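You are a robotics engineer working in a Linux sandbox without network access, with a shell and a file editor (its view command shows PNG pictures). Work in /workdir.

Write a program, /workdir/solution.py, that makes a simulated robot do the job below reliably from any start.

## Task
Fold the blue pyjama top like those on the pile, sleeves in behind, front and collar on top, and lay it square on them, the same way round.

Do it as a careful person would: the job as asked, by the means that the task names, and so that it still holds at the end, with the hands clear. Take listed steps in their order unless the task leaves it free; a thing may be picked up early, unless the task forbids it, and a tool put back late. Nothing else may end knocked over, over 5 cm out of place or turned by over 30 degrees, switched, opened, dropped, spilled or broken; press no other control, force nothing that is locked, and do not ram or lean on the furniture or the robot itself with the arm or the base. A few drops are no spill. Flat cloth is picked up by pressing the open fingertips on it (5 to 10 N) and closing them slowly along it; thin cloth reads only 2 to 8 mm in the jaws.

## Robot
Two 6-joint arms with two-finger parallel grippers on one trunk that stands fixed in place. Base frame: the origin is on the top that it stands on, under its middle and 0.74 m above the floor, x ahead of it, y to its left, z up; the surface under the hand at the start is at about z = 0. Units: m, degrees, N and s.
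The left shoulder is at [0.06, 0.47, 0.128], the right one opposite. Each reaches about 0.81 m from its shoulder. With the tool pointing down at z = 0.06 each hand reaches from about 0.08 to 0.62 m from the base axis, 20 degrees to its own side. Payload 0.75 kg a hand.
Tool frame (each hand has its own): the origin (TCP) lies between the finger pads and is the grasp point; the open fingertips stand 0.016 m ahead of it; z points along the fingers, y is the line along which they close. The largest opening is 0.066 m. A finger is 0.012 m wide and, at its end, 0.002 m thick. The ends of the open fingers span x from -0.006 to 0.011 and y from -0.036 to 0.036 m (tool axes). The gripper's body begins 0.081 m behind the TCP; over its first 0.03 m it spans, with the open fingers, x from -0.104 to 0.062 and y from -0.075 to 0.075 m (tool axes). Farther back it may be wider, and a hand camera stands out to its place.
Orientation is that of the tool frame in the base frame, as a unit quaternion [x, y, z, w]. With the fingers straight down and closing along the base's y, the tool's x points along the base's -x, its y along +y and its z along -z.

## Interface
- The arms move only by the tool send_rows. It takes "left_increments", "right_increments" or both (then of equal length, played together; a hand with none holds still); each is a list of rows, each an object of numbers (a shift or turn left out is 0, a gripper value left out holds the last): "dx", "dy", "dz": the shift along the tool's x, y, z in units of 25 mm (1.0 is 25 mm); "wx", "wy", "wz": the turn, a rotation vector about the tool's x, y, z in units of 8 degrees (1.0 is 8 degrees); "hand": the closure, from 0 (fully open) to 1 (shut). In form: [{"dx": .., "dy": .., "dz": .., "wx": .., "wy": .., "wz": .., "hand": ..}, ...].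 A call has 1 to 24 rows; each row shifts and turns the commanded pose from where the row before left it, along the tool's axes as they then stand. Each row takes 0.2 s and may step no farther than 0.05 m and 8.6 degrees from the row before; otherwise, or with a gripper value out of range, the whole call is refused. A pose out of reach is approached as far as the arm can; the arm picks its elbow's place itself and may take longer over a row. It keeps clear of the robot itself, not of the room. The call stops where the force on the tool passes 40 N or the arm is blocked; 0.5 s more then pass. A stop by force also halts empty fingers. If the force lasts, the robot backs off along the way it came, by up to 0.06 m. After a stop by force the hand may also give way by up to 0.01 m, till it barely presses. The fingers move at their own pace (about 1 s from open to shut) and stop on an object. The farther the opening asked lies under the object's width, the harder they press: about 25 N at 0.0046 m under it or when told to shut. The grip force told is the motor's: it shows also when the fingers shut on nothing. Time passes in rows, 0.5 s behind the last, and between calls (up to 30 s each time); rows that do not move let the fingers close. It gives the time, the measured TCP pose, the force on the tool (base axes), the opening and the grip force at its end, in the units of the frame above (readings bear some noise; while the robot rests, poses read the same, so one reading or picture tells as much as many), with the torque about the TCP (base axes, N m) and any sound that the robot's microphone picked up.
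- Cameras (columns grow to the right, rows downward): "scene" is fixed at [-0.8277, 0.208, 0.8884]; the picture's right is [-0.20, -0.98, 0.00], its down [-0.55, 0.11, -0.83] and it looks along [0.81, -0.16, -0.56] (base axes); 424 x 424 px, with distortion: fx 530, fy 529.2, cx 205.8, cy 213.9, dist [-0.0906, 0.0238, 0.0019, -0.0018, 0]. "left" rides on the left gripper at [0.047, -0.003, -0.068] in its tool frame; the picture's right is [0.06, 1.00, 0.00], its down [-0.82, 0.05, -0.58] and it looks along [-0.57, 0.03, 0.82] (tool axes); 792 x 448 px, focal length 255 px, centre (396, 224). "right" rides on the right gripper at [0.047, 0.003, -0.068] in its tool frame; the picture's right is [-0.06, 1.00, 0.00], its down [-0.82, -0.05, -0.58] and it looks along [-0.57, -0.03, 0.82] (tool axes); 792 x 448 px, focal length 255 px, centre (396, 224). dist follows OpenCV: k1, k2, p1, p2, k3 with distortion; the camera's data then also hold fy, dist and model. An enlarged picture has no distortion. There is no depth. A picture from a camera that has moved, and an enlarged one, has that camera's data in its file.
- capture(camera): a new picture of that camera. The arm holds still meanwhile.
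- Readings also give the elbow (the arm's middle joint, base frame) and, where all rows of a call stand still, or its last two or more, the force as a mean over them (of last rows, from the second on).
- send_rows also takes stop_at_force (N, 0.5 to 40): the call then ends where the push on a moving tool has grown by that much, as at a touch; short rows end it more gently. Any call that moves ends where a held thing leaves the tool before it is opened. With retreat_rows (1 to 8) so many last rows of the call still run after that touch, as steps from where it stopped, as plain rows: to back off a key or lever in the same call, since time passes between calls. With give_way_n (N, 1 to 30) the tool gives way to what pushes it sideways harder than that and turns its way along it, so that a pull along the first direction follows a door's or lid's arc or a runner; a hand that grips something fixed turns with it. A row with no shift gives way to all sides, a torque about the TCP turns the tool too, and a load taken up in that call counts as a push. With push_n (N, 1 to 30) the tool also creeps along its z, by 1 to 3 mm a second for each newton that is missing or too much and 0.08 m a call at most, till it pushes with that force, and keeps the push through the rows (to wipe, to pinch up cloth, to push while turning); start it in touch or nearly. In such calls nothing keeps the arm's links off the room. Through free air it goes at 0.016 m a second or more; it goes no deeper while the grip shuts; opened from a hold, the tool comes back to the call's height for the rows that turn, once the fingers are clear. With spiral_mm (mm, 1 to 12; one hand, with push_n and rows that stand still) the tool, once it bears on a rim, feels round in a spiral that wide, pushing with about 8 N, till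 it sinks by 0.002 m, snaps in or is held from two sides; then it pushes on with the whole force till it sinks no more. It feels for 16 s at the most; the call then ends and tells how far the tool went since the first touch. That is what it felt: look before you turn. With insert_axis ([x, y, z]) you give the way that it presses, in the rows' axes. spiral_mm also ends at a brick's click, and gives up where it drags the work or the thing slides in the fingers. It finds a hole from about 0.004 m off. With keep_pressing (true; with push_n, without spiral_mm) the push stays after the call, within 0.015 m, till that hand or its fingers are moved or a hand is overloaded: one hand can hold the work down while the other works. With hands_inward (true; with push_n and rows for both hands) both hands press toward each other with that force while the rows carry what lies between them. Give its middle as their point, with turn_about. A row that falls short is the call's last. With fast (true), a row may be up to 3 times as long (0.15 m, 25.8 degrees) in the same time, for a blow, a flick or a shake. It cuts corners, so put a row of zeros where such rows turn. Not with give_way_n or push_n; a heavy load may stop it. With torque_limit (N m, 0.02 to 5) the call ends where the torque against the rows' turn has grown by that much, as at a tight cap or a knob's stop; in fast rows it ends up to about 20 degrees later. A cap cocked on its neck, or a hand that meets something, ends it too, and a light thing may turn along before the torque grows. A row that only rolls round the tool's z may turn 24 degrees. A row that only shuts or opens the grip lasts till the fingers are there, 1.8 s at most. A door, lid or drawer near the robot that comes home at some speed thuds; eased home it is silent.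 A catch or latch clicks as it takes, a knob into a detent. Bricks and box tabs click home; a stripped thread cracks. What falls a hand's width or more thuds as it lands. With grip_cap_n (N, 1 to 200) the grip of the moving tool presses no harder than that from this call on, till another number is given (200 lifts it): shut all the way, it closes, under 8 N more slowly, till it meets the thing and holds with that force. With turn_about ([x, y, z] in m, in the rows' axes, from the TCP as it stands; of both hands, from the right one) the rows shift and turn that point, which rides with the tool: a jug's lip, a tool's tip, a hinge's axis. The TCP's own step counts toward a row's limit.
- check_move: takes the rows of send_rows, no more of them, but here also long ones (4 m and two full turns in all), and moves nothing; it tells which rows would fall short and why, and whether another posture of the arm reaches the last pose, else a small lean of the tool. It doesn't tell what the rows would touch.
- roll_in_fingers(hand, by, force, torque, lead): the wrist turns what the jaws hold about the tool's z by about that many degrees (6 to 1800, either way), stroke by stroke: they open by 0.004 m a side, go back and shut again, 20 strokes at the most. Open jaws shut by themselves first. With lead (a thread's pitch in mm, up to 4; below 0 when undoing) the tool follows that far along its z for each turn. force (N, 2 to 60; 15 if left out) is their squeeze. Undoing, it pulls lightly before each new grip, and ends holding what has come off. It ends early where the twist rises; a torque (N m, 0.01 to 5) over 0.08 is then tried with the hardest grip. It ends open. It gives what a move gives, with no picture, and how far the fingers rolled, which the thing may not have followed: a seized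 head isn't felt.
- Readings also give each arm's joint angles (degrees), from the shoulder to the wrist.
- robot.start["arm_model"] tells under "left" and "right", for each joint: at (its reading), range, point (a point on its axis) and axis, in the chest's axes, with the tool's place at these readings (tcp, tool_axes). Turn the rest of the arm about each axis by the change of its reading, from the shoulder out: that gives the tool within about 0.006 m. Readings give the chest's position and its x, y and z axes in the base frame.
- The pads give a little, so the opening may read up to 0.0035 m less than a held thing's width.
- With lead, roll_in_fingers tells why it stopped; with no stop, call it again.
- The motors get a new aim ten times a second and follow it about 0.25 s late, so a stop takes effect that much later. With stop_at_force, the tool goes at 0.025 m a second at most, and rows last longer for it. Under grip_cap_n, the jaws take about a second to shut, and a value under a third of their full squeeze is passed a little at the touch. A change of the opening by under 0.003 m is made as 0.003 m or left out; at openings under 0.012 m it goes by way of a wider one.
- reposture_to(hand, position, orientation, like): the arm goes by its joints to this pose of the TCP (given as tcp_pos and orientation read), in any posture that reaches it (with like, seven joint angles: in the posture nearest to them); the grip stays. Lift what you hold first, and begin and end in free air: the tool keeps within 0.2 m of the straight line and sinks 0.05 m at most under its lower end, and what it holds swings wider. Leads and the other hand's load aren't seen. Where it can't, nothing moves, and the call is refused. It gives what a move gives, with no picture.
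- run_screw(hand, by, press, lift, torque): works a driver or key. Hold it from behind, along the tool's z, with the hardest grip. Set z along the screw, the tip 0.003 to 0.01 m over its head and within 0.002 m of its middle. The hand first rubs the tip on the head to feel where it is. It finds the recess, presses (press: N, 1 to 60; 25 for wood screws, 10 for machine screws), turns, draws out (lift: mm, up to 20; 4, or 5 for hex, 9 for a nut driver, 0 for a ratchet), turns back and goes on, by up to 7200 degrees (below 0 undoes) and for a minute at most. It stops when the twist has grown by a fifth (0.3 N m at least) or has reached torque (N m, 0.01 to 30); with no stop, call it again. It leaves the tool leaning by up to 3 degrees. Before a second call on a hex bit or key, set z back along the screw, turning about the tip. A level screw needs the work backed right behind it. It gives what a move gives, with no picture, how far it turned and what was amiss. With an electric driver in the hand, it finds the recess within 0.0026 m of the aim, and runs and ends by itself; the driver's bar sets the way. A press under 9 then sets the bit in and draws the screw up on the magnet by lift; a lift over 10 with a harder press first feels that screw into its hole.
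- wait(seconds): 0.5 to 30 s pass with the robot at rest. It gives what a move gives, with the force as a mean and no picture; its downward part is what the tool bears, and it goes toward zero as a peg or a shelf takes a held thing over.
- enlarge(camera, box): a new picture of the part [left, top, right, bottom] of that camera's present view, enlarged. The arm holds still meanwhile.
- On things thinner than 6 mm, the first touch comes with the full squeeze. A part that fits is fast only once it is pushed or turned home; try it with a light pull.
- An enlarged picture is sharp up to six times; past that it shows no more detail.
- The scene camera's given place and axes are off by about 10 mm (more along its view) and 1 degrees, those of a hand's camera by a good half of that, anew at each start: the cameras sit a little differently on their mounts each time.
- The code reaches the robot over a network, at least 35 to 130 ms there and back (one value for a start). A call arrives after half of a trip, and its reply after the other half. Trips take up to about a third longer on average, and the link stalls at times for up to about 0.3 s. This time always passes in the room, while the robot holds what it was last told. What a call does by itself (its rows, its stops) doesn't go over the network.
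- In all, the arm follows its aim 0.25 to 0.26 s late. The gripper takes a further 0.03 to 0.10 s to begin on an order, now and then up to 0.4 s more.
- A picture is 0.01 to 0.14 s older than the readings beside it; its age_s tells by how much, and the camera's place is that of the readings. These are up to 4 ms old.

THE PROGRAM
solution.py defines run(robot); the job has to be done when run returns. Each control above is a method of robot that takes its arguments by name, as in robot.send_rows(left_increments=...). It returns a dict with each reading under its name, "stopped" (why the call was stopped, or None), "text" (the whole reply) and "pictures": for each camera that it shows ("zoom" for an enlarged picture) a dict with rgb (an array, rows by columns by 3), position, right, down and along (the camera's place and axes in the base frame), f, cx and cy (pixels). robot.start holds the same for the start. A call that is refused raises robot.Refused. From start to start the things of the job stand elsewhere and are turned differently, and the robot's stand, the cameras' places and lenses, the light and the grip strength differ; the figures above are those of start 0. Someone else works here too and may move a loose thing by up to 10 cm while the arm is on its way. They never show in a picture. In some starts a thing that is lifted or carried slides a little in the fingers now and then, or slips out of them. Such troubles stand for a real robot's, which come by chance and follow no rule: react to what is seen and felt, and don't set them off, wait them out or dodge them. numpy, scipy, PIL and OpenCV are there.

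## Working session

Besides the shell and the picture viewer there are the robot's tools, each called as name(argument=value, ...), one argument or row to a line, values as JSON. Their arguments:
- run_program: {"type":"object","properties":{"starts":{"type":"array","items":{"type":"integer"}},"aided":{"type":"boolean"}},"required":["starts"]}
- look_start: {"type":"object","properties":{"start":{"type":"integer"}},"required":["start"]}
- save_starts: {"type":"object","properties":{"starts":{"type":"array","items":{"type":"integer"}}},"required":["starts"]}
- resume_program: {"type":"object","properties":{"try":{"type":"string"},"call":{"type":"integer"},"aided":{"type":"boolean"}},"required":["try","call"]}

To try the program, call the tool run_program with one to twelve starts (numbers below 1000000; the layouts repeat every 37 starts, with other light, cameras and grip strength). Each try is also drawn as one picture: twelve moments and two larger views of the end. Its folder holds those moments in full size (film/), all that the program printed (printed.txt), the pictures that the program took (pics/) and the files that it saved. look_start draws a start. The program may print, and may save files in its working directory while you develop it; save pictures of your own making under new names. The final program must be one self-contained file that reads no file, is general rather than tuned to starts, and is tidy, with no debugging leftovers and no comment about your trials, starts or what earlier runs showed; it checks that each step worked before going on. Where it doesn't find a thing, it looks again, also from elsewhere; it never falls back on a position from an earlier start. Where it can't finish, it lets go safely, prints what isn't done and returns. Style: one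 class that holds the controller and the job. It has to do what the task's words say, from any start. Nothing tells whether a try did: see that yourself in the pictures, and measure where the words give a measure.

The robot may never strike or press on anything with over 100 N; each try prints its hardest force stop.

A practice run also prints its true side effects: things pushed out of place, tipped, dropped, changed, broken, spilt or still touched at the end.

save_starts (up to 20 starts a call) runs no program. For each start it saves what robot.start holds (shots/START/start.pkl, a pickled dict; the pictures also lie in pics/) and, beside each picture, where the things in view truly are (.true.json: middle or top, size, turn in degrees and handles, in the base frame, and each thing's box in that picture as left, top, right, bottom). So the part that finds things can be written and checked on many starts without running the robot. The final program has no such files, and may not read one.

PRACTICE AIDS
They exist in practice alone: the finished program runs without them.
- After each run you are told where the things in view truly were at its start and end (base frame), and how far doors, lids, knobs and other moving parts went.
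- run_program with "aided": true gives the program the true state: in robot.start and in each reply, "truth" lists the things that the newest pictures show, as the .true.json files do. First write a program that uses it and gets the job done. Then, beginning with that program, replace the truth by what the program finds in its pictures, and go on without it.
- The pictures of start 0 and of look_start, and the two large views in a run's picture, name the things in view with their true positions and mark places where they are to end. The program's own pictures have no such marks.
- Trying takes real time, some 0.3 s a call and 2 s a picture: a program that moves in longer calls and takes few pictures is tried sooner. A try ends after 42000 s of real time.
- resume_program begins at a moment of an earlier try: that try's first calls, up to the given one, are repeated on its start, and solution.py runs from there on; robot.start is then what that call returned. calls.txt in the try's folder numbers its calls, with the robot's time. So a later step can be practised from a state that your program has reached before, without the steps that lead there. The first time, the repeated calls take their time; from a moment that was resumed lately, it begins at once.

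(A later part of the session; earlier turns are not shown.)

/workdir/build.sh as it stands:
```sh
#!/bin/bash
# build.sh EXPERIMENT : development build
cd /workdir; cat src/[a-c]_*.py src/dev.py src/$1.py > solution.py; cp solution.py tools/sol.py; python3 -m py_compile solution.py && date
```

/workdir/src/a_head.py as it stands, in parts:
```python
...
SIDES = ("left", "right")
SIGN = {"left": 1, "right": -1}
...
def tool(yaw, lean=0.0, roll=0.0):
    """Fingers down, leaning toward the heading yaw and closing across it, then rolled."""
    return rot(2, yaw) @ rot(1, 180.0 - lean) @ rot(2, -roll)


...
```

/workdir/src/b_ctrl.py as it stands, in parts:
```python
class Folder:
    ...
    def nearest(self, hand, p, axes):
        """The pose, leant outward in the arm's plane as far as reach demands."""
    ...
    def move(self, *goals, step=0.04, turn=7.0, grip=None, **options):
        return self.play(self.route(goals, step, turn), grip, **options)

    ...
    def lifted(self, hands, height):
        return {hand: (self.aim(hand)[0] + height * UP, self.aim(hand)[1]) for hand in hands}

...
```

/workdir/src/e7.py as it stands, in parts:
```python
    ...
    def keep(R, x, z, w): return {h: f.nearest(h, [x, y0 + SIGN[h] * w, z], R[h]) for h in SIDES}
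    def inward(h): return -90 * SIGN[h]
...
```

```bash
cd /workdir && cat src/dev.py && cat src/e7.py && cat tools/t7.py && cat tools/fake.py
```

```text
import time, pickle, traceback
np.set_printoptions(precision=3, suppress=True, linewidth=220)
_print = print
LOG = None
def print(*a, **k):
    global LOG
    if __name__ == "sol":
        return _print(*a, **k)
    LOG = LOG or open("log.txt", "w")
    _print(*a, **k, file=LOG); LOG.flush()
KNOWN = ("t:", "left_", "right_", "chest", "left joints", "right joints")
class Spy:
    def __init__(s, robot):
        s.r = robot; s.start = robot.start; s.Refused = robot.Refused; s.n = 0; s.truth = robot.start.get("truth"); s.t0 = time.time(); s.t = 0
    def __getattr__(s, name):
        def call(**kw):
            out = getattr(s.r, name)(**kw); s.n += 1
            s.t = out.get("t", s.t)
            if out.get("truth") and any("blue" in t["name"] for t in out["truth"]): s.truth = out["truth"]
            extra = [l for l in out["text"].split("\n") if not l.startswith(KNOWN) and l != "taken" and not l.startswith("stops so far")]
            if extra and name not in ("check_move", "enlarge"): print(f"   #{s.n} {name} {[k for k in kw if 'incr' not in k]}:", " | ".join(extra)[:400])
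            return out
        return call
HEAPS = np.array([[0.176, 0.142], [0.333, -0.177], [0.185, -0.129], [0.177, 0.206], [0.194, -0.155], [0.138, -0.219], [0.189, 0.23], [0.28, -0.08], [0.237, -0.143], [0.273, -0.069], [0.174, 0.05], [0.237, 0.094], [0.086, 0.14], [0.308, 0.023], [0.293, -0.14], [0.308, -0.074], [0.157, 0.157], [0.265, -0.226], [0.151, 0.181], [0.15, 0.179], [0.28, -0.152], [0.277, 0.083], [0.153, -0.102], [0.131, 0.219], [0.176, 0.076], [0.304, 0.0], [0.186, -0.197], [0.299, -0.121], [0.297, -0.107], [0.238, -0.116], [0.266, -0.006], [0.276, -0.093], [0.263, -0.088], [0.142, -0.128], [0.182, 0.174], [0.154, 0.159], [0.19, -0.197]])
class DevFolder(Folder):
    def __init__(s, robot):
        super().__init__(Spy(robot))
    def blue(s):
        return next((t for t in s.robot.truth or [] if "blue" in t["name"]), None)
    def show(s, tag):
        print(f"[{tag}] #{s.robot.n} t={s.robot.t} wall={time.time()-s.robot.t0:.0f}", *[f"| {h[0]} {s.pose(h)[0]} e{((s.pose(h)[0]-s.aim(h)[0])*1000).round()} Fz{s.state[h+'_force'][2]} g{s.gap(h)*1000:.1f}" for h in SIDES])
    def tell(s):
        b = s.blue()
        if b: print("      truth", b["own_corners"], b["neck"], b["lies_open"], b["top_z"])
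    def scene(s, tag, c=(0.3, 0, 0.1), rad=0.45):
        p = s.robot.start["pictures"]["scene"] if "scene" in s.robot.start["pictures"] else s.scene0
        v = np.array(c) - p["position"]; z = v @ p["along"]
        u, w = p["cx"] + p["f"] * (v @ p["right"]) / z, p["cy"] + p["f"] * (v @ p["down"]) / z; r = min(p["f"] * rad / z, 212)
        u, w = np.clip([u, w], r, 424 - r)
        im = s.robot.enlarge(camera="scene", box=[int(b) for b in (u - r, w - r, u + r, w + r)])["pictures"]["zoom"]["rgb"]
        s.save(tag, im); s.show(tag); s.tell()
    def number(s):
        import os
        return int(os.getcwd().split("start")[-1]) if "start" in os.getcwd() else s.fake_number
    def layout(s):
        return int(np.linalg.norm(HEAPS - s.blue()["centre"][:2], axis=1).argmin())
    def draw(s, tag, mosaic, marks=()):
        im = np.ascontiguousarray(np.clip(mosaic * 220, 0, 255).astype(np.uint8).transpose(1, 0, 2)[::-1, ::-1])
        cv2.imwrite(f"m{s.robot.n:03d}_{tag}.png", np.clip(mosaic * 180, 0, 255).astype(np.uint8)[..., ::-1])
        b = s.blue()
        for k, p in enumerate(b["own_corners"] + [b["neck"]] if b else []):
            cc = to_cell(np.array(p)); cv2.circle(im, (int(round(699 - cc[1])), int(round(449 - cc[0]))), 2, (255, 0, 0) if k < 2 else (255, 255, 0), -1)
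        for p in marks:
            cc = to_cell(np.array(p)); cv2.circle(im, (int(round(699 - cc[1])), int(round(449 - cc[0]))), 3, (0, 255, 0), 1)
        im[49::50, 49::50] = 0
        s.save(tag, im[30:390, 90:610]); s.show(tag); s.tell()
    def top(s, tag, c, wide=True):
        m = s.survey(np.array(c[:2], float), wide); s.draw(tag, m); s.keep(); return m
    def keep(s):
        pickle.dump(dict(errors=s.errors, pile=s.pile, seat=s.seat, white=s.white, brightest={h: (s.brightest[h] * 100).clip(0, 255).astype("u1") for h in SIDES}), open("cal.pkl", "wb"))
    def save(s, tag, im):
        cv2.imwrite(f"s{s.robot.n:03d}_{tag}.jpg", np.ascontiguousarray(im[..., ::-1]))
def run(robot):
    f = DevFolder(robot)
    try:
        experiment(f)
    except Exception:
        print(traceback.format_exc()); _print(traceback.format_exc()[-300:])
PLAN = {13: "g1 scoop", 21: "g1 pinch", 3: "g1 pinch", 11: "g2 scoop", 16: "g2 pinch", 32: "g3 pinch", 6: "g3 scoop", 25: "g4 scoop", 23: "g4 pinch", 7: "r5a pinch", 30: "r5b pinch", 50: "g2 end"}
def experiment(f):
    V, C = PLAN[f.number()].split()
    f.calibrate(); f.show("cal"); print(V, C, f.pile)
    sg = 1 if f.pile[1] > 0 else -1
    y0 = np.clip(f.pile[1] - sg * 0.35, -0.1, 0.1) if abs(f.pile[1]) < 0.35 else 0.0
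    f.top("heap", f.blue()["centre"], False)
    T = f.blue(); oc = np.array(T["own_corners"]); cs = dict(zip(SIDES, sorted([oc[0], oc[1]], key=lambda p: -p[1])))
    ax = unit((cs["left"] - cs["right"])[:2])
    ok = f.pinch({h: f.pinch_pose(h, cs[h][:2] - SIGN[h] * 0.012 * ax, heading(-SIGN[h] * ax), 20) for h in SIDES}); f.show(f"cuffs {ok}")
    def both(x, z, w, lean=30): return {h: f.facing(h, [x, y0 + SIGN[h] * w, z], lean) for h in SIDES}
    def keep(R, x, z, w): return {h: f.nearest(h, [x, y0 + SIGN[h] * w, z], R[h]) for h in SIDES}
    def inward(h): return -90 * SIGN[h]
    def cells(m): return MAP[garment(m)]
    def twist(R, angle):
        n = int(abs(angle) / 22) + 1
        f.play({h: [(f.aim(h)[0], f.aim(h)[1] @ rot(2, angle * SIGN[h] * j / n)) for j in range(1, n + 1)] for h in SIDES}, fast=True)
        return {h: R[h] @ rot(2, angle * SIGN[h]) for h in SIDES}
    def grab(tag, spots, lean=25, opening=0.04, flips=(0,), force=6.0, across=inward):
        P = {h: f.pinch_pose(h, spots[h], across(h), lean, 0.0, flips) for h in SIDES}
        ok = f.pinch(P, opening, force); f.show(f"{tag} {ok}"); return {h: P[h][1] for h in SIDES}
    def repinch(tag, spots, R):
        P = {h: f.touching(spots[h], R[h]) for h in SIDES}
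        f.play(f.still(SIDES, 1), 0.2); f.move({h: (p + 0.03 * UP, A) for h, (p, A) in P.items()}); f.move({h: (p + 0.004 * UP, A) for h, (p, A) in P.items()})
        f.press(SIDES, [0.2] * 4 + [0.5, 0.75, 1], 7.0); f.show(tag)
    W = 0.385
    f.move(f.lifted(SIDES, 0.06), both(0.3, 0.25, 0.16), both(0.33, 0.46, 0.3, 50), both(0.25, 0.42, W, 40), step=0.045)
    f.move(both(0.26, 0.30, W), both(0.37, 0.17, W), both(0.50, 0.09, W - 0.01), step=0.04)
    if V.startswith("r5"):
        xh = 0.205; R = {h: tool(inward(h), 35) for h in SIDES}; wc = 0.125 if V == "r5a" else 0.09
        f.move(both(0.45, 0.09, 0.33), keep(R, 0.33, 0.1, 0.27), keep(R, xh + 0.03, 0.07, 0.17), keep(R, xh + 0.03, 0.035, wc)); f.release(SIDES, 0.066)
        P = cells(f.top("L", (0.33, y0), False)); xh = P[np.abs(P[:, 1] - y0) < 0.05][:, 0].min()
        if V == "r5a":
            R = grab("both", {h: np.array([xh + 0.022, y0 + SIGN[h] * 0.125]) for h in SIDES}, 40, 0.055)
            f.move(keep(R, xh + 0.022, 0.055, 0.11), keep(R, xh + 0.022, 0.055, 0.07), keep(R, xh + 0.022, 0.03, 0.055), step=0.025)
            repinch("all", {h: np.array([xh + 0.022, y0 + SIGN[h] * 0.075]) for h in SIDES}, R); w = 0.078
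        else:
            R = grab("both", {h: np.array([xh + 0.022, y0 + SIGN[h] * 0.095]) for h in SIDES}, 25, 0.055, (180,)); w = 0.097
        f.move(f.lifted(SIDES, 0.1), keep(R, 0.33, 0.35, w), keep(R, 0.42, 0.48, w)); 
        if V == "r5b": R = twist(R, 150)
        f.scene("hang", (0.4, y0, 0.25), 0.35)
        f.move(keep(R, 0.48, 0.44, w), keep(R, 0.46, 0.37, w), keep(R, 0.2, 0.1, w), keep(R, 0.13, 0.03, w), step=0.035); f.release(SIDES)
        f.top("F", (0.3, y0), False); f.scene("F", (0.3, y0, 0.0), 0.3)
        return
    f.move(both(0.43, 0.09, W - 0.05)); f.release(SIDES, 0.066)
    P = cells(f.top("L", (0.33, y0), False)); P = P[np.abs(P[:, 1] - y0) < 0.2]
    H = {h: P[np.argmax(-P[:, 0] + SIGN[h] * P[:, 1])] for h in SIDES}; e = unit(H["left"] - H["right"]); u = np.array([e[1], -e[0]]); half = np.linalg.norm(H["left"] - H["right"]) / 2
    w = 0.10 if V == "g3" else half - 0.017; mid = (H["left"] + H["right"]) / 2
    R = grab("hem", {h: mid + SIGN[h] * w * e + 0.012 * u for h in SIDES}, 40 if V == "g4" else 22, 0.04, (180,) if V == "g3" and sg > 0 else (0,))
    d = sg; xn = 0.15 if d > 0 else 0.53
    f.move(f.lifted(SIDES, 0.1), keep(R, 0.33, 0.35, w), keep(R, xn + 0.25 * d, 0.62, w), step=0.045)
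    if V == "g3": R = twist(R, 150 * sg)
    if V == "g4":
        R = twist(R, 0.01); w = 0.06; f.move(keep(R, xn + 0.25 * d - 0.04 * d, 0.62, w), keep(R, xn + 0.25 * d, 0.62, w))
    f.scene("hang", (0.35, y0, 0.33), 0.4)
    f.move(keep(R, xn + 0.03 * d, 0.40, w), keep(R, xn + 0.07 * d, 0.30, w), keep(R, xn + 0.33 * d, 0.07, w), keep(R, xn + 0.38 * d, 0.03, w), step=0.04); f.release(SIDES)
    P = cells(f.top("G", (0.33, y0), False)); y1 = f.blue()["neck"][1]
    w = dict(g1=0.125, g2=0.10).get(V, 0.08)
    top = {h: (d * P[np.abs(P[:, 1] - y1 - SIGN[h] * w) < 0.006][:, 0]).min() * d for h in SIDES}
    R = grab("shoulders", {h: np.array([top[h] + 0.014 * d, y1 + SIGN[h] * w]) for h in SIDES}, 35 if w < 0.09 else 25, 0.05, (180,) if sg < 0 and V in ("g1", "g2") else (0,)); R0 = R
    xs, xe = (0.13, 0.49) if sg > 0 else (0.53, 0.16)
    f.move(f.lifted(SIDES, 0.1), keep(R, 0.3, 0.3, w), keep(R, xs + 0.04 * sg, 0.46, w), step=0.045)
    if V in ("g1", "g2"): R = twist(R, -sg * (110 if V == "g1" else 175))
    f.scene("hang2", (xs + 0.04 * sg, y0, 0.25), 0.35)
    f.move(keep(R, xs, 0.39, w), keep(R, xs + 0.04 * sg, 0.31, w), keep(R, xe - 0.05 * sg, 0.06, w), step=0.035)
    if V == "g1": R = twist(R, 110 * sg)
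    f.move(keep(R, xe, 0.028, w)); f.release(SIDES)
    P = cells(f.top("F", (0.33, y0), False)); f.scene("F", (0.33, y0, 0.0), 0.3)
    def ends(P):
        c = sg * P[np.abs(P[:, 1] - y0) < 0.07][:, 0]; return sg * c.min(), sg * c.max()
    def tuck(tag, P, x):
        band = P[np.abs(P[:, 0] - x) < 0.015][:, 1] - y0; wide = {h: (SIGN[h] * band).max() for h in SIDES}; print(tag, x, wide)
        hands = [h for h in SIDES if wide[h] > 0.112]
        if not hands: return False
        poses = {h: f.pinch_pose(h, np.array([x, y0 + SIGN[h] * (wide[h] - 0.014)]), inward(h), 42, 0.0, (0,)) for h in hands}
        ok = f.pinch(poses, 0.04); f.show(f"{tag} {ok}")
        def at_(t, z): return {h: f.nearest(h, [x, y0 + SIGN[h] * (wide[h] - 0.014 + t * (max(0.2 - wide[h] - 0.005, 0.04) - wide[h] + 0.014)), z], poses[h][1]) for h in hands}
        hgt = 0.022 + 0.7 * (max(wide.values()) - 0.1)
        f.move(at_(0.15, 0.8 * hgt), at_(0.5, hgt), at_(0.85, 0.85 * hgt), at_(1, 0.03), step=0.02); f.release(hands, 0.03); return True
    xh, xc = ends(P)
    if tuck("tuck shoulders", P, xc - sg * 0.085): P = cells(f.top("T1", (0.33, y0), False))
    if tuck("tuck hem", P, xh + sg * 0.02): P = cells(f.top("T2", (0.33, y0), False))
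    if tuck("tuck middle", P, xh + sg * 0.19): P = cells(f.top("T3", (0.33, y0), False))
    xh, xc = ends(P); w = 0.078
    R = grab("hem2", {h: np.array([xh + 0.014 * sg, y0 + SIGN[h] * w]) for h in SIDES}, 35, 0.05, force=8)
    L = abs(xc - xh)
    f.move(keep(R, xh + 0.04 * sg, 0.1, w), keep(R, xh + 0.35 * L * sg, 0.17, w), keep(R, xh + 0.65 * L * sg, 0.17, w), keep(R, xc - 0.06 * sg, 0.09, w), keep(R, xc - 0.02 * sg, 0.045, w), step=0.03); f.release(SIDES)
    P = cells(f.top("U", (xc - 0.1 * sg, y0), False)); f.scene("U", (xc - 0.1 * sg, y0, 0.0), 0.2)
    xf, xc = ends(P); x = xc - sg * 0.05
    band = P[np.abs(P[:, 0] - x) < 0.015][:, 1] - y0; wide = {h: (SIGN[h] * band).max() for h in SIDES}
    if C == "scoop":
        R = {h: tool(inward(h), 55, 90 * SIGN[h]) for h in SIDES}
        low = {h: R[h] @ [0, -0.035 * np.sign(R[h][2, 1]), 0.018] for h in SIDES}
        def tip(off, z): return {h: (np.array([x, y0 + SIGN[h] * (wide[h] + off), z]) - low[h], R[h]) for h in SIDES}
        f.travel(tip(0.03, 0.1), 0); f.move(tip(0.02, 0.012)); f.show("above")
        f.move(tip(0.02, -0.015), stop_at_force=4); f.show("touch")
        for h in SIDES:
            if f.state[h + "_force"][2] < 6: f.move({h: tip(0.02, -0.015)[h]}, stop_at_force=4); f.show("touch " + h)
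        z = {h: f.pose(h)[0][2] + low[h][2] - 0.003 for h in SIDES}; print(z)
        f.move({h: tip(-0.035, z[h])[h] for h in SIDES}, step=0.012); f.scene("under", (x, y0, 0.0), 0.2)
        f.play(f.still(SIDES, 2), 1.0); f.show("scooped"); w = float(np.mean([abs(f.aim(h)[0][1] - y0) for h in SIDES]))
    elif C == "end":
        w = 0.075; R = grab("packet", {h: np.array([xc - sg * 0.035, y0 + SIGN[h] * w]) for h in SIDES}, 35, 0.066, force=9); x = xc - sg * 0.035
    else:
        w = float(np.mean(list(wide.values()))) - 0.012
        R = {h: tool(inward(h), 10, 90 * SIGN[h]) for h in SIDES}
        ok = f.pinch({h: f.touching(np.array([x, y0 + SIGN[h] * (wide[h] - 0.012)]), tool(inward(h), 0, 90 * SIGN[h])) for h in SIDES}, 0.066, 9); f.show(f"packet {ok}")
    f.move(f.lifted(SIDES, 0.05), keep(R, x - 0.05 * sg, 0.17, w), keep(R, x - 0.06 * sg, 0.27, w), step=0.03); f.scene("sling", (x, y0, 0.15), 0.25)
    f.move(keep(R, x - 0.03 * sg, 0.2, w), keep(R, x - 0.2 * sg, 0.05, w), keep(R, x - 0.23 * sg, 0.035, w), step=0.025)
    f.play(f.still(SIDES, 2), 0.1); f.move({h: (f.aim(h)[0] + [0, SIGN[h] * 0.05, 0.01], R[h]) for h in SIDES}) if C == "scoop" else None
    f.release(SIDES, 0.06); f.top("end", (x - 0.15 * sg, y0), False); f.scene("end", (x - 0.15 * sg, y0, 0.0), 0.2)
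import sys,os; sys.path.insert(0,'/workdir/tools')
from fake import *
os.makedirs('/tmp/w',exist_ok=True); os.chdir('/tmp/w')
for k in sol.PLAN:
    r=Fake(k%37); f=sol.DevFolder(r); sol.print=lambda *a,**k:None; f.fake_number=k
    P=[t for t in r.start['truth'] if 'pink' in t['name']][0]
    def cal(): f.pile=np.r_[P['centre'][:2],P['yaw']]; f.travel({h:f.home(h) for h in sol.SIDES})
    f.calibrate=cal
    B=f.blue(); sg=1 if P['centre'][1]>0 else -1
    def top2(tag,c,wide=True):
        f.travel({h:f.home(h) for h in sol.SIDES}); y=c[1]; B['neck']=[0,y,0]
        a,b,w={'L':(.21,.45,.14),'G':(.13,.54,.15) if sg>0 else (.14,.55,.15),'U':(.3,.51,.1) if sg>0 else (.13,.34,.1)}.get(tag,(.11,.52,.15) if sg>0 else (.13,.54,.15))
        m=np.ones(sol.MAP_SHAPE+(3,),'f4'); m[(sol.MAP[...,0]>a)&(sol.MAP[...,0]<b)&(abs(sol.MAP[...,1]-y)<w)]=(.4,.6,.8); return m
    f.top=top2
    try: sol.experiment(f); print(k,'ok',round(r.st['t']),sorted(r.warn)[:2])
    except Exception as e:
        import traceback; print(k,sol.PLAN[k],repr(e),traceback.extract_tb(e.__traceback__)[1].line[:150])
"""Kinematics-only stand-in, to catch reach errors and typos before a real try."""
import sys, pickle, json, glob, os, importlib, numpy as np
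sys.path.insert(0, '/workdir/tools')
import sol
from scipy.spatial.transform import Rotation
class Fake:
    class Refused(Exception): pass
    def __init__(s, k):
        s.start = pickle.load(open(f'/workdir/shots/{k}/start.pkl', 'rb')); T = {}
        for f in glob.glob(f'/workdir/shots/{k}/pics/*.true.json'):
            for t in json.load(open(f))['things']: T[t['name']] = t
        s.start['truth'] = list(T.values()); s.st = dict(s.start); s.st['text'] = ''; s.st['stopped'] = None; s.st['t'] = 0
        s.p = {h: (np.array(s.st[h + '_tcp_pos']), Rotation.from_quat(s.st[h + '_orientation']).as_matrix()) for h in sol.SIDES}; s.warn = set()
    def send_rows(s, fast=False, **kw):
        n = max(len(kw.get(h + '_increments', [])) for h in sol.SIDES); assert 0 < n <= 24
        for i in range(n):
            for h in sol.SIDES:
                if h + '_increments' not in kw: continue
                r = kw[h + '_increments'][i]; p, R = s.p[h]
                d = np.array([r['dx'], r['dy'], r['dz']]) * .025; w = np.array([r['wx'], r['wy'], r['wz']]) * 8
                assert np.linalg.norm(d) <= .05 * (3 if fast else 1) and np.linalg.norm(w) <= 8.6 * (3 if fast else 1), (h, d, w)
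                s.p[h] = (p + R @ d, R @ Rotation.from_rotvec(w, degrees=True).as_matrix())
                q = sol.inverse(h, *s.p[h])
                if q is None or (q < sol.JOINT_MIN - 2).any() or (q > sol.JOINT_MAX + 2).any(): s.warn.add(f'{h} limit t={s.st["t"]:.0f} {s.p[h][0].round(2)} {None if q is None else q.round()}')
                if 'hand' in r: s.st[h + '_finger_gap'] = max(0.004, .066 * (1 - r['hand']))
        s.st['t'] += .2 * n + .6
        for h in sol.SIDES:
            s.st[h + '_tcp_pos'] = s.p[h][0]; s.st[h + '_orientation'] = Rotation.from_matrix(s.p[h][1]).as_quat()
        return dict(s.st)
    def wait(s, seconds): s.st['t'] += seconds; return dict(s.st)
    def capture(s, camera): return dict(s.st, pictures=s.start['pictures'])
    def enlarge(s, camera, box): return dict(s.st, pictures=dict(zoom=s.start['pictures'][camera]))
```

```bash
cd /workdir && python3 - <<'E'
import re
s=open('src/e7.py').read()
s=s.replace("xn = 0.15 if d > 0 else 0.53","xn = 0.15 if d > 0 else 0.50")
s=s.replace("xs, xe = (0.13, 0.49) if sg > 0 else (0.53, 0.16)","xs, xe = (0.13, 0.49) if sg > 0 else (0.51, 0.15)")
s=s.replace("""    f.move(f.lifted(SIDES, 0.1), keep(R, 0.3, 0.3, w), keep(R, xs""","""    f.move({h: f.nearest(h, *p) for h, p in f.lifted(SIDES, 0.1).items()}, keep(R, 0.3, 0.3, w), keep(R, xs""")
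s=s.replace("""    f.move(keep(R, x - 0.03 * sg, 0.2, w), keep(R, x - 0.2 * sg, 0.05, w), keep(R, x - 0.23 * sg, 0.035, w), step=0.025)""","""    if C == "scoop": R = {h: tool(inward(h), 42, 90 * SIGN[h]) for h in SIDES}
    f.move(keep(R, x - 0.03 * sg, 0.2, w), keep(R, x - 0.2 * sg, 0.06, w), keep(R, x - 0.23 * sg, 0.04, w), step=0.025)""")
open('src/e7.py','w').write(s)
s=open('tools/t7.py').read()
s=s.replace("else (.14,.55,.15)","else (.11,.52,.15)")
open('tools/t7.py','w').write(s)
E
./build.sh e7 && python3 tools/t7.py
```

```text
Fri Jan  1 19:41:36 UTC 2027
13 ok 130 []
21 ok 127 []
3 ok 128 []
11 ok 129 []
16 ok 126 []
32 ok 128 []
6 ok 132 []
25 ok 128 []
23 g4 pinch GiveUp('the left hand cannot reach [0.12 0.15 0.03]') f.move(keep(R, xn + 0.03 * d, 0.40, w), keep(R, xn + 0.07 * d, 0.30, w), keep(R, xn + 0.33 * d, 0.07, w), keep(R, xn + 0.38 * d, 0.03, w), step=0.04);
7 ok 50 []
30 ok 44 []
50 ok 125 []
```

```bash
cd /workdir && sed -i 's/23: "g4 pinch"/23: "g3 end"/' src/e7.py && ./build.sh e7 && python3 tools/t7.py
```

```text
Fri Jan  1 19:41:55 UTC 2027
13 ok 130 []
21 ok 127 []
3 ok 128 []
11 ok 129 []
16 ok 126 []
32 ok 128 []
6 ok 132 []
25 ok 128 []
23 ok 128 []
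7 ok 50 []
30 ok 44 []
50 ok 125 []
```

run_program(
  starts=[13,21,3,11,16,32,6,25,23,7,30,50],
  aided=true,
)

```text
start 13: the program ran to its end; ended at 258 s after 184 calls; force stops 0; side effects: none; picture: runs/010_start13/film.png
truly, at the start (base frame, m): blue pyjama top middle [0.308, 0.023, 0.028], its own corners (two of the hem, then the upper outer ends) [[0.283, -0.07, 0.004], [0.271, 0.14, 0.002], [0.317, 0.038, 0.001], [0.331, 0.025, 0.001]], the middle of its top edge [0.239, 0.056, 0.002], 16% lying open; folded pink pyjama top middle [0.319, 0.517, 0.039], turned 111.0 degrees; folded green pyjama top middle [0.329, 0.498, 0.013], turned 108.0 degrees
truly, at the end (base frame, m): blue pyjama top middle [0.228, 0.002, 0.019], its own corners (two of the hem, then the upper outer ends) [[0.361, -0.126, 0.004], [0.255, 0.094, 0.058], [0.254, 0.091, 0.046], [0.228, -0.022, 0.031]], the middle of its top edge [0.236, 0.022, 0.018], 25% lying open; folded pink pyjama top middle [0.319, 0.517, 0.039], turned 111.0 degrees; folded green pyjama top middle [0.329, 0.498, 0.013], turned 108.0 degrees

start 21: the program ran to its end; ended at 85 s after 92 calls; force stops 0; side effects: pyjama on the floor; picture: runs/010_start21/film.png
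truly, at the start (base frame, m): blue pyjama top middle [0.277, 0.083, 0.028], its own corners (two of the hem, then the upper outer ends) [[0.279, -0.013, 0.004], [0.209, 0.185, 0.002], [0.281, 0.099, 0.001], [0.299, 0.091, 0.001]], the middle of its top edge [0.202, 0.095, 0.002], 16% lying open; folded pink pyjama top middle [0.299, 0.515, 0.039], turned 107.0 degrees; folded green pyjama top middle [0.308, 0.496, 0.013], turned 105.0 degrees
truly, at the end (base frame, m): blue pyjama top middle [0.515, -0.001, -0.724], its own corners (two of the hem, then the upper outer ends) [[0.524, 0.103, -0.726], [0.498, 0.059, -0.736], [0.535, -0.04, -0.739], [0.577, -0.052, -0.739]], the middle of its top edge [0.49, 0.02, -0.719], 25% lying open; folded pink pyjama top middle [0.299, 0.515, 0.039], turned 107.0 degrees; folded green pyjama top middle [0.308, 0.496, 0.013], turned 105.0 degrees
 return _wrapfunc(a, 'argmax', axis=axis, out=out, **kwds)
    return bound(*args, **kwds)
ValueError: attempt to get argmax of an empty sequence

start 3: the program ran to its end; ended at 265 s after 189 calls; force stops 0; side effects: none; picture: runs/010_start3/film.png
truly, at the start (base frame, m): blue pyjama top middle [0.177, 0.206, 0.028], its own corners (two of the hem, then the upper outer ends) [[0.148, 0.297, 0.004], [0.272, 0.127, 0.002], [0.178, 0.188, 0.001], [0.159, 0.191, 0.001]], the middle of its top edge [0.253, 0.215, 0.002], 15% lying open; dial middle [0.548, -0.54, 0.048], turned to 0.0 degrees (shut 0.0, open 355.0); kitchen timer middle [0.548, -0.54, 0.017], turned -105.0 degrees; folded pink pyjama top middle [0.23, -0.298, 0.039], turned -103.0 degrees; folded green pyjama top middle [0.242, -0.288, 0.013], turned -105.0 degrees
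truly, at the end (base frame, m): blue pyjama top middle [0.376, 0.059, 0.019], its own corners (two of the hem, then the upper outer ends) [[0.318, 0.17, 0.005], [0.307, -0.084, 0.002], [0.411, -0.034, 0.039], [0.425, 0.144, 0.027]], the middle of its top edge [0.4, 0.052, 0.036], 21% lying open; folded pink pyjama top middle [0.231, -0.297, 0.039], turned -103.0 degrees; folded green pyjama top middle [0.243, -0.288, 0.013], turned -105.0 degrees
truly, parts that move: dial turns from 0 (shut) to 355 (open) degrees: 0 at the start, 0 to 0 on the way, 0 at the end

start 11: the program ran to its end; ended at 290 s after 195 calls; force stops 0; side effects: none; picture: runs/010_start11/film.png
truly, at the start (base frame, m): blue pyjama top middle [0.237, 0.094, 0.028], its own corners (two of the hem, then the upper outer ends) [[0.217, 0.0, 0.004], [0.195, 0.209, 0.002], [0.245, 0.109, 0.001], [0.26, 0.097, 0.001]], the middle of its top edge [0.167, 0.123, 0.002], 16% lying open; folded pink pyjama top middle [0.295, 0.447, 0.039], turned 77.0 degrees; folded green pyjama top middle [0.283, 0.438, 0.013], turned 74.0 degrees
truly, at the end (base frame, m): blue pyjama top middle [0.236, -0.005, 0.022], its own corners (two of the hem, then the upper outer ends) [[0.272, -0.068, 0.01], [0.284, 0.04, 0.013], [0.2, 0.111, 0.02], [0.228, -0.06, 0.029]], the middle of its top edge [0.215, -0.013, 0.033], 17% lying open; folded pink pyjama top middle [0.295, 0.447, 0.039], turned 77.0 degrees; folded green pyjama top middle [0.283, 0.438, 0.013], turned 74.0 degrees

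start 16: the program ran to its end; ended at 234 s after 178 calls; force stops 0; side effects: none; picture: runs/010_start16/film.png
truly, at the start (base frame, m): blue pyjama top middle [0.157, 0.157, 0.028], its own corners (two of the hem, then the upper outer ends) [[0.205, 0.239, 0.004], [0.162, 0.034, 0.002], [0.145, 0.144, 0.001], [0.134, 0.16, 0.001]], the middle of its top edge [0.215, 0.107, 0.002], 16% lying open; dial middle [0.548, -0.54, 0.048], turned to 0.0 degrees (shut 0.0, open 355.0); kitchen timer middle [0.548, -0.54, 0.017], turned -105.0 degrees; folded pink pyjama top middle [0.234, -0.289, 0.039], turned -92.0 degrees; folded green pyjama top middle [0.24, -0.276, 0.013], turned -95.0 degrees
truly, at the end (base frame, m): blue pyjama top middle [0.359, 0.096, 0.017], its own corners (two of the hem, then the upper outer ends) [[0.336, 0.219, 0.008], [0.404, 0.011, 0.027], [0.306, 0.053, 0.007], [0.485, 0.141, 0.001]], the middle of its top edge [0.417, 0.12, 0.024], 24% lying open; folded pink pyjama top middle [0.234, -0.289, 0.039], turned -92.0 degrees; folded green pyjama top middle [0.24, -0.276, 0.013], turned -95.0 degrees
truly, parts that move: dial turns from 0 (shut) to 355 (open) degrees: 0 at the start, 0 to 0 on the way, 0 at the end

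start 32: the program ran to its end; ended at 281 s after 191 calls; force stops 0; side effects: none; picture: runs/010_start32/film.png
truly, at the start (base frame, m): blue pyjama top middle [0.263, -0.088, 0.028], its own corners (two of the hem, then the upper outer ends) [[0.272, -0.184, 0.004], [0.189, 0.009, 0.002], [0.267, -0.071, 0.001], [0.284, -0.078, 0.001]], the middle of its top edge [0.188, -0.081, 0.002], 15% lying open; folded pink pyjama top middle [0.315, 0.423, 0.039], turned 94.0 degrees; folded green pyjama top middle [0.317, 0.409, 0.013], turned 91.0 degrees
truly, at the end (base frame, m): blue pyjama top middle [0.281, 0.031, 0.02], its own corners (two of the hem, then the upper outer ends) [[0.268, -0.049, 0.009], [0.313, 0.029, 0.006], [0.266, 0.124, 0.011], [0.287, -0.016, 0.018]], the middle of its top edge [0.291, 0.117, 0.025], 19% lying open; folded pink pyjama top middle [0.315, 0.423, 0.039], turned 94.0 degrees; folded green pyjama top middle [0.317, 0.409, 0.013], turned 91.0 degrees

start 6: the program ran to its end; ended at 250 s after 196 calls; force stops 1, the hardest at 40 N; side effects: none; picture: runs/010_start6/film.png
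truly, at the start (base frame, m): blue pyjama top middle [0.189, 0.23, 0.028], its own corners (two of the hem, then the upper outer ends) [[0.187, 0.326, 0.004], [0.256, 0.128, 0.002], [0.185, 0.214, 0.001], [0.167, 0.222, 0.001]], the middle of its top edge [0.264, 0.218, 0.002], 15% lying open; dial middle [0.548, -0.54, 0.048], turned to 0.0 degrees (shut 0.0, open 355.0); kitchen timer middle [0.548, -0.54, 0.017], turned -105.0 degrees; folded pink pyjama top middle [0.235, -0.254, 0.039], turned -58.0 degrees; folded green pyjama top middle [0.23, -0.235, 0.013], turned -61.0 degrees
truly, at the end (base frame, m): blue pyjama top middle [0.247, 0.101, 0.018], its own corners (two of the hem, then the upper outer ends) [[0.118, 0.19, 0.011], [0.276, 0.056, 0.028], [0.293, -0.004, 0.047], [0.117, 0.18, 0.013]], the middle of its top edge [0.178, 0.071, 0.017], 27% lying open; folded pink pyjama top middle [0.236, -0.254, 0.039], turned -58.0 degrees; folded green pyjama top middle [0.23, -0.235, 0.013], turned -61.0 degrees
truly, parts that move: dial turns from 0 (shut) to 355 (open) degrees: 0 at the start, 0 to 0 on the way, 0 at the end

start 25: the program ran to its end; ended at 273 s after 196 calls; force stops 0; side effects: none; picture: runs/010_start25/film.png
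truly, at the start (base frame, m): blue pyjama top middle [0.304, 0.0, 0.028], its own corners (two of the hem, then the upper outer ends) [[0.28, -0.093, 0.004], [0.266, 0.117, 0.002], [0.312, 0.015, 0.001], [0.327, 0.003, 0.001]], the middle of its top edge [0.235, 0.032, 0.002], 16% lying open; folded pink pyjama top middle [0.327, 0.395, 0.039], turned 59.0 degrees; folded green pyjama top middle [0.311, 0.392, 0.013], turned 56.0 degrees
truly, at the end (base frame, m): blue pyjama top middle [0.266, -0.007, 0.017], its own corners (two of the hem, then the upper outer ends) [[0.157, -0.075, 0.001], [0.269, 0.071, 0.046], [0.223, 0.126, 0.007], [0.224, -0.133, 0.025]], the middle of its top edge [0.217, 0.018, 0.024], 27% lying open; folded pink pyjama top middle [0.327, 0.395, 0.039], turned 59.0 degrees; folded green pyjama top middle [0.311, 0.392, 0.013], turned 56.0 degrees

start 23: the program ran to its end; ended at 128 s after 108 calls; force stops 0; side effects: none; picture: runs/010_start23/film.png
truly, at the start (base frame, m): blue pyjama top middle [0.131, 0.219, 0.028], its own corners (two of the hem, then the upper outer ends) [[0.106, 0.311, 0.004], [0.22, 0.135, 0.002], [0.13, 0.201, 0.001], [0.111, 0.205, 0.001]], the middle of its top edge [0.206, 0.224, 0.002], 16% lying open; dial middle [0.548, -0.54, 0.048], turned to 0.0 degrees (shut 0.0, open 355.0); kitchen timer middle [0.548, -0.54, 0.017], turned -105.0 degrees; folded pink pyjama top middle [0.245, -0.257, 0.039], turned -99.0 degrees; folded green pyjama top middle [0.256, -0.246, 0.013], turned -101.0 degrees
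truly, at the end (base frame, m): blue pyjama top middle [0.322, 0.15, 0.018], its own corners (two of the hem, then the upper outer ends) [[0.144, 0.139, 0.003], [0.328, 0.003, 0.017], [0.255, 0.173, 0.002], [0.379, 0.243, 0.018]], the middle of its top edge [0.396, 0.214, 0.002], 26% lying open; folded pink pyjama top middle [0.245, -0.257, 0.039], turned -99.0 degrees; folded green pyjama top middle [0.256, -0.246, 0.013], turned -101.0 degrees
truly, parts that move: dial turns from 0 (shut) to 355 (open) degrees: 0 at the start, 0 to 0 on the way, 0 at the end
^^
    return umr_minimum(a, axis, None, out, keepdims, initial, where)
ValueError: zero-size array to reduction operation minimum which has no identity

start 7: the program ran to its end; ended at 134 s after 113 calls; force stops 0; side effects: none; picture: runs/010_start7/film.png
truly, at the start (base frame, m): blue pyjama top middle [0.28, -0.08, 0.028], its own corners (two of the hem, then the upper outer ends) [[0.293, -0.174, 0.004], [0.201, 0.015, 0.002], [0.283, -0.062, 0.001], [0.301, -0.068, 0.001]], the middle of its top edge [0.204, -0.076, 0.002], 15% lying open; folded pink pyjama top middle [0.305, 0.389, 0.039], turned 118.0 degrees; folded green pyjama top middle [0.313, 0.37, 0.013], turned 115.0 degrees
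truly, at the end (base frame, m): blue pyjama top middle [0.2, 0.004, 0.013], its own corners (two of the hem, then the upper outer ends) [[0.142, -0.088, 0.001], [0.189, 0.043, 0.006], [0.175, 0.107, 0.004], [0.172, -0.073, 0.01]], the middle of its top edge [0.196, -0.024, 0.005], 32% lying open; folded pink pyjama top middle [0.305, 0.389, 0.039], turned 118.0 degrees; folded green pyjama top middle [0.313, 0.37, 0.013], turned 115.0 degrees
truly, parts that move: dial turns from 0 (shut) to 355 (open) degrees: 0 at the start, 0 to 0 on the way, 0 at the end

start 30: the program ran to its end; ended at 121 s after 108 calls; force stops 0; side effects: none; picture: runs/010_start30/film.png
truly, at the start (base frame, m): blue pyjama top middle [0.266, -0.006, 0.028], its own corners (two of the hem, then the upper outer ends) [[0.256, -0.101, 0.004], [0.211, 0.104, 0.002], [0.272, 0.01, 0.001], [0.289, 0.0, 0.001]], the middle of its top edge [0.193, 0.015, 0.002], 16% lying open; folded pink pyjama top middle [0.313, 0.413, 0.039], turned 59.0 degrees; folded green pyjama top middle [0.297, 0.41, 0.013], turned 56.0 degrees
truly, at the end (base frame, m): blue pyjama top middle [0.272, 0.0, 0.013], its own corners (two of the hem, then the upper outer ends) [[0.418, -0.096, 0.004], [0.23, 0.113, 0.001], [0.177, 0.093, 0.021], [0.432, -0.044, 0.007]], the middle of its top edge [0.314, 0.014, 0.024], 42% lying open; folded pink pyjama top middle [0.313, 0.413, 0.039], turned 59.0 degrees; folded green pyjama top middle [0.297, 0.41, 0.013], turned 56.0 degrees
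truly, parts that move: dial turns from 0 (shut) to 355 (open) degrees: 0 at the start, 0 to 0 on the way, 0 at the end

start 50: the program ran to its end; ended at 218 s after 164 calls; force stops 0; side effects: none; picture: runs/010_start50/film.png
truly, at the start (base frame, m): blue pyjama top middle [0.308, 0.023, 0.028], its own corners (two of the hem, then the upper outer ends) [[0.283, -0.069, 0.004], [0.271, 0.14, 0.002], [0.317, 0.038, 0.001], [0.331, 0.025, 0.001]], the middle of its top edge [0.239, 0.056, 0.002], 16% lying open; folded pink pyjama top middle [0.319, 0.518, 0.039], turned 111.0 degrees; folded green pyjama top middle [0.329, 0.498, 0.013], turned 108.0 degrees
truly, at the end (base frame, m): blue pyjama top middle [0.307, -0.016, 0.021], its own corners (two of the hem, then the upper outer ends) [[0.237, -0.099, 0.012], [0.317, 0.063, 0.032], [0.286, 0.032, 0.007], [0.342, -0.049, 0.026]], the middle of its top edge [0.296, -0.101, 0.016], 17% lying open; folded pink pyjama top middle [0.319, 0.518, 0.039], turned 111.0 degrees; folded green pyjama top middle [0.329, 0.498, 0.013], turned 108.0 degrees
```

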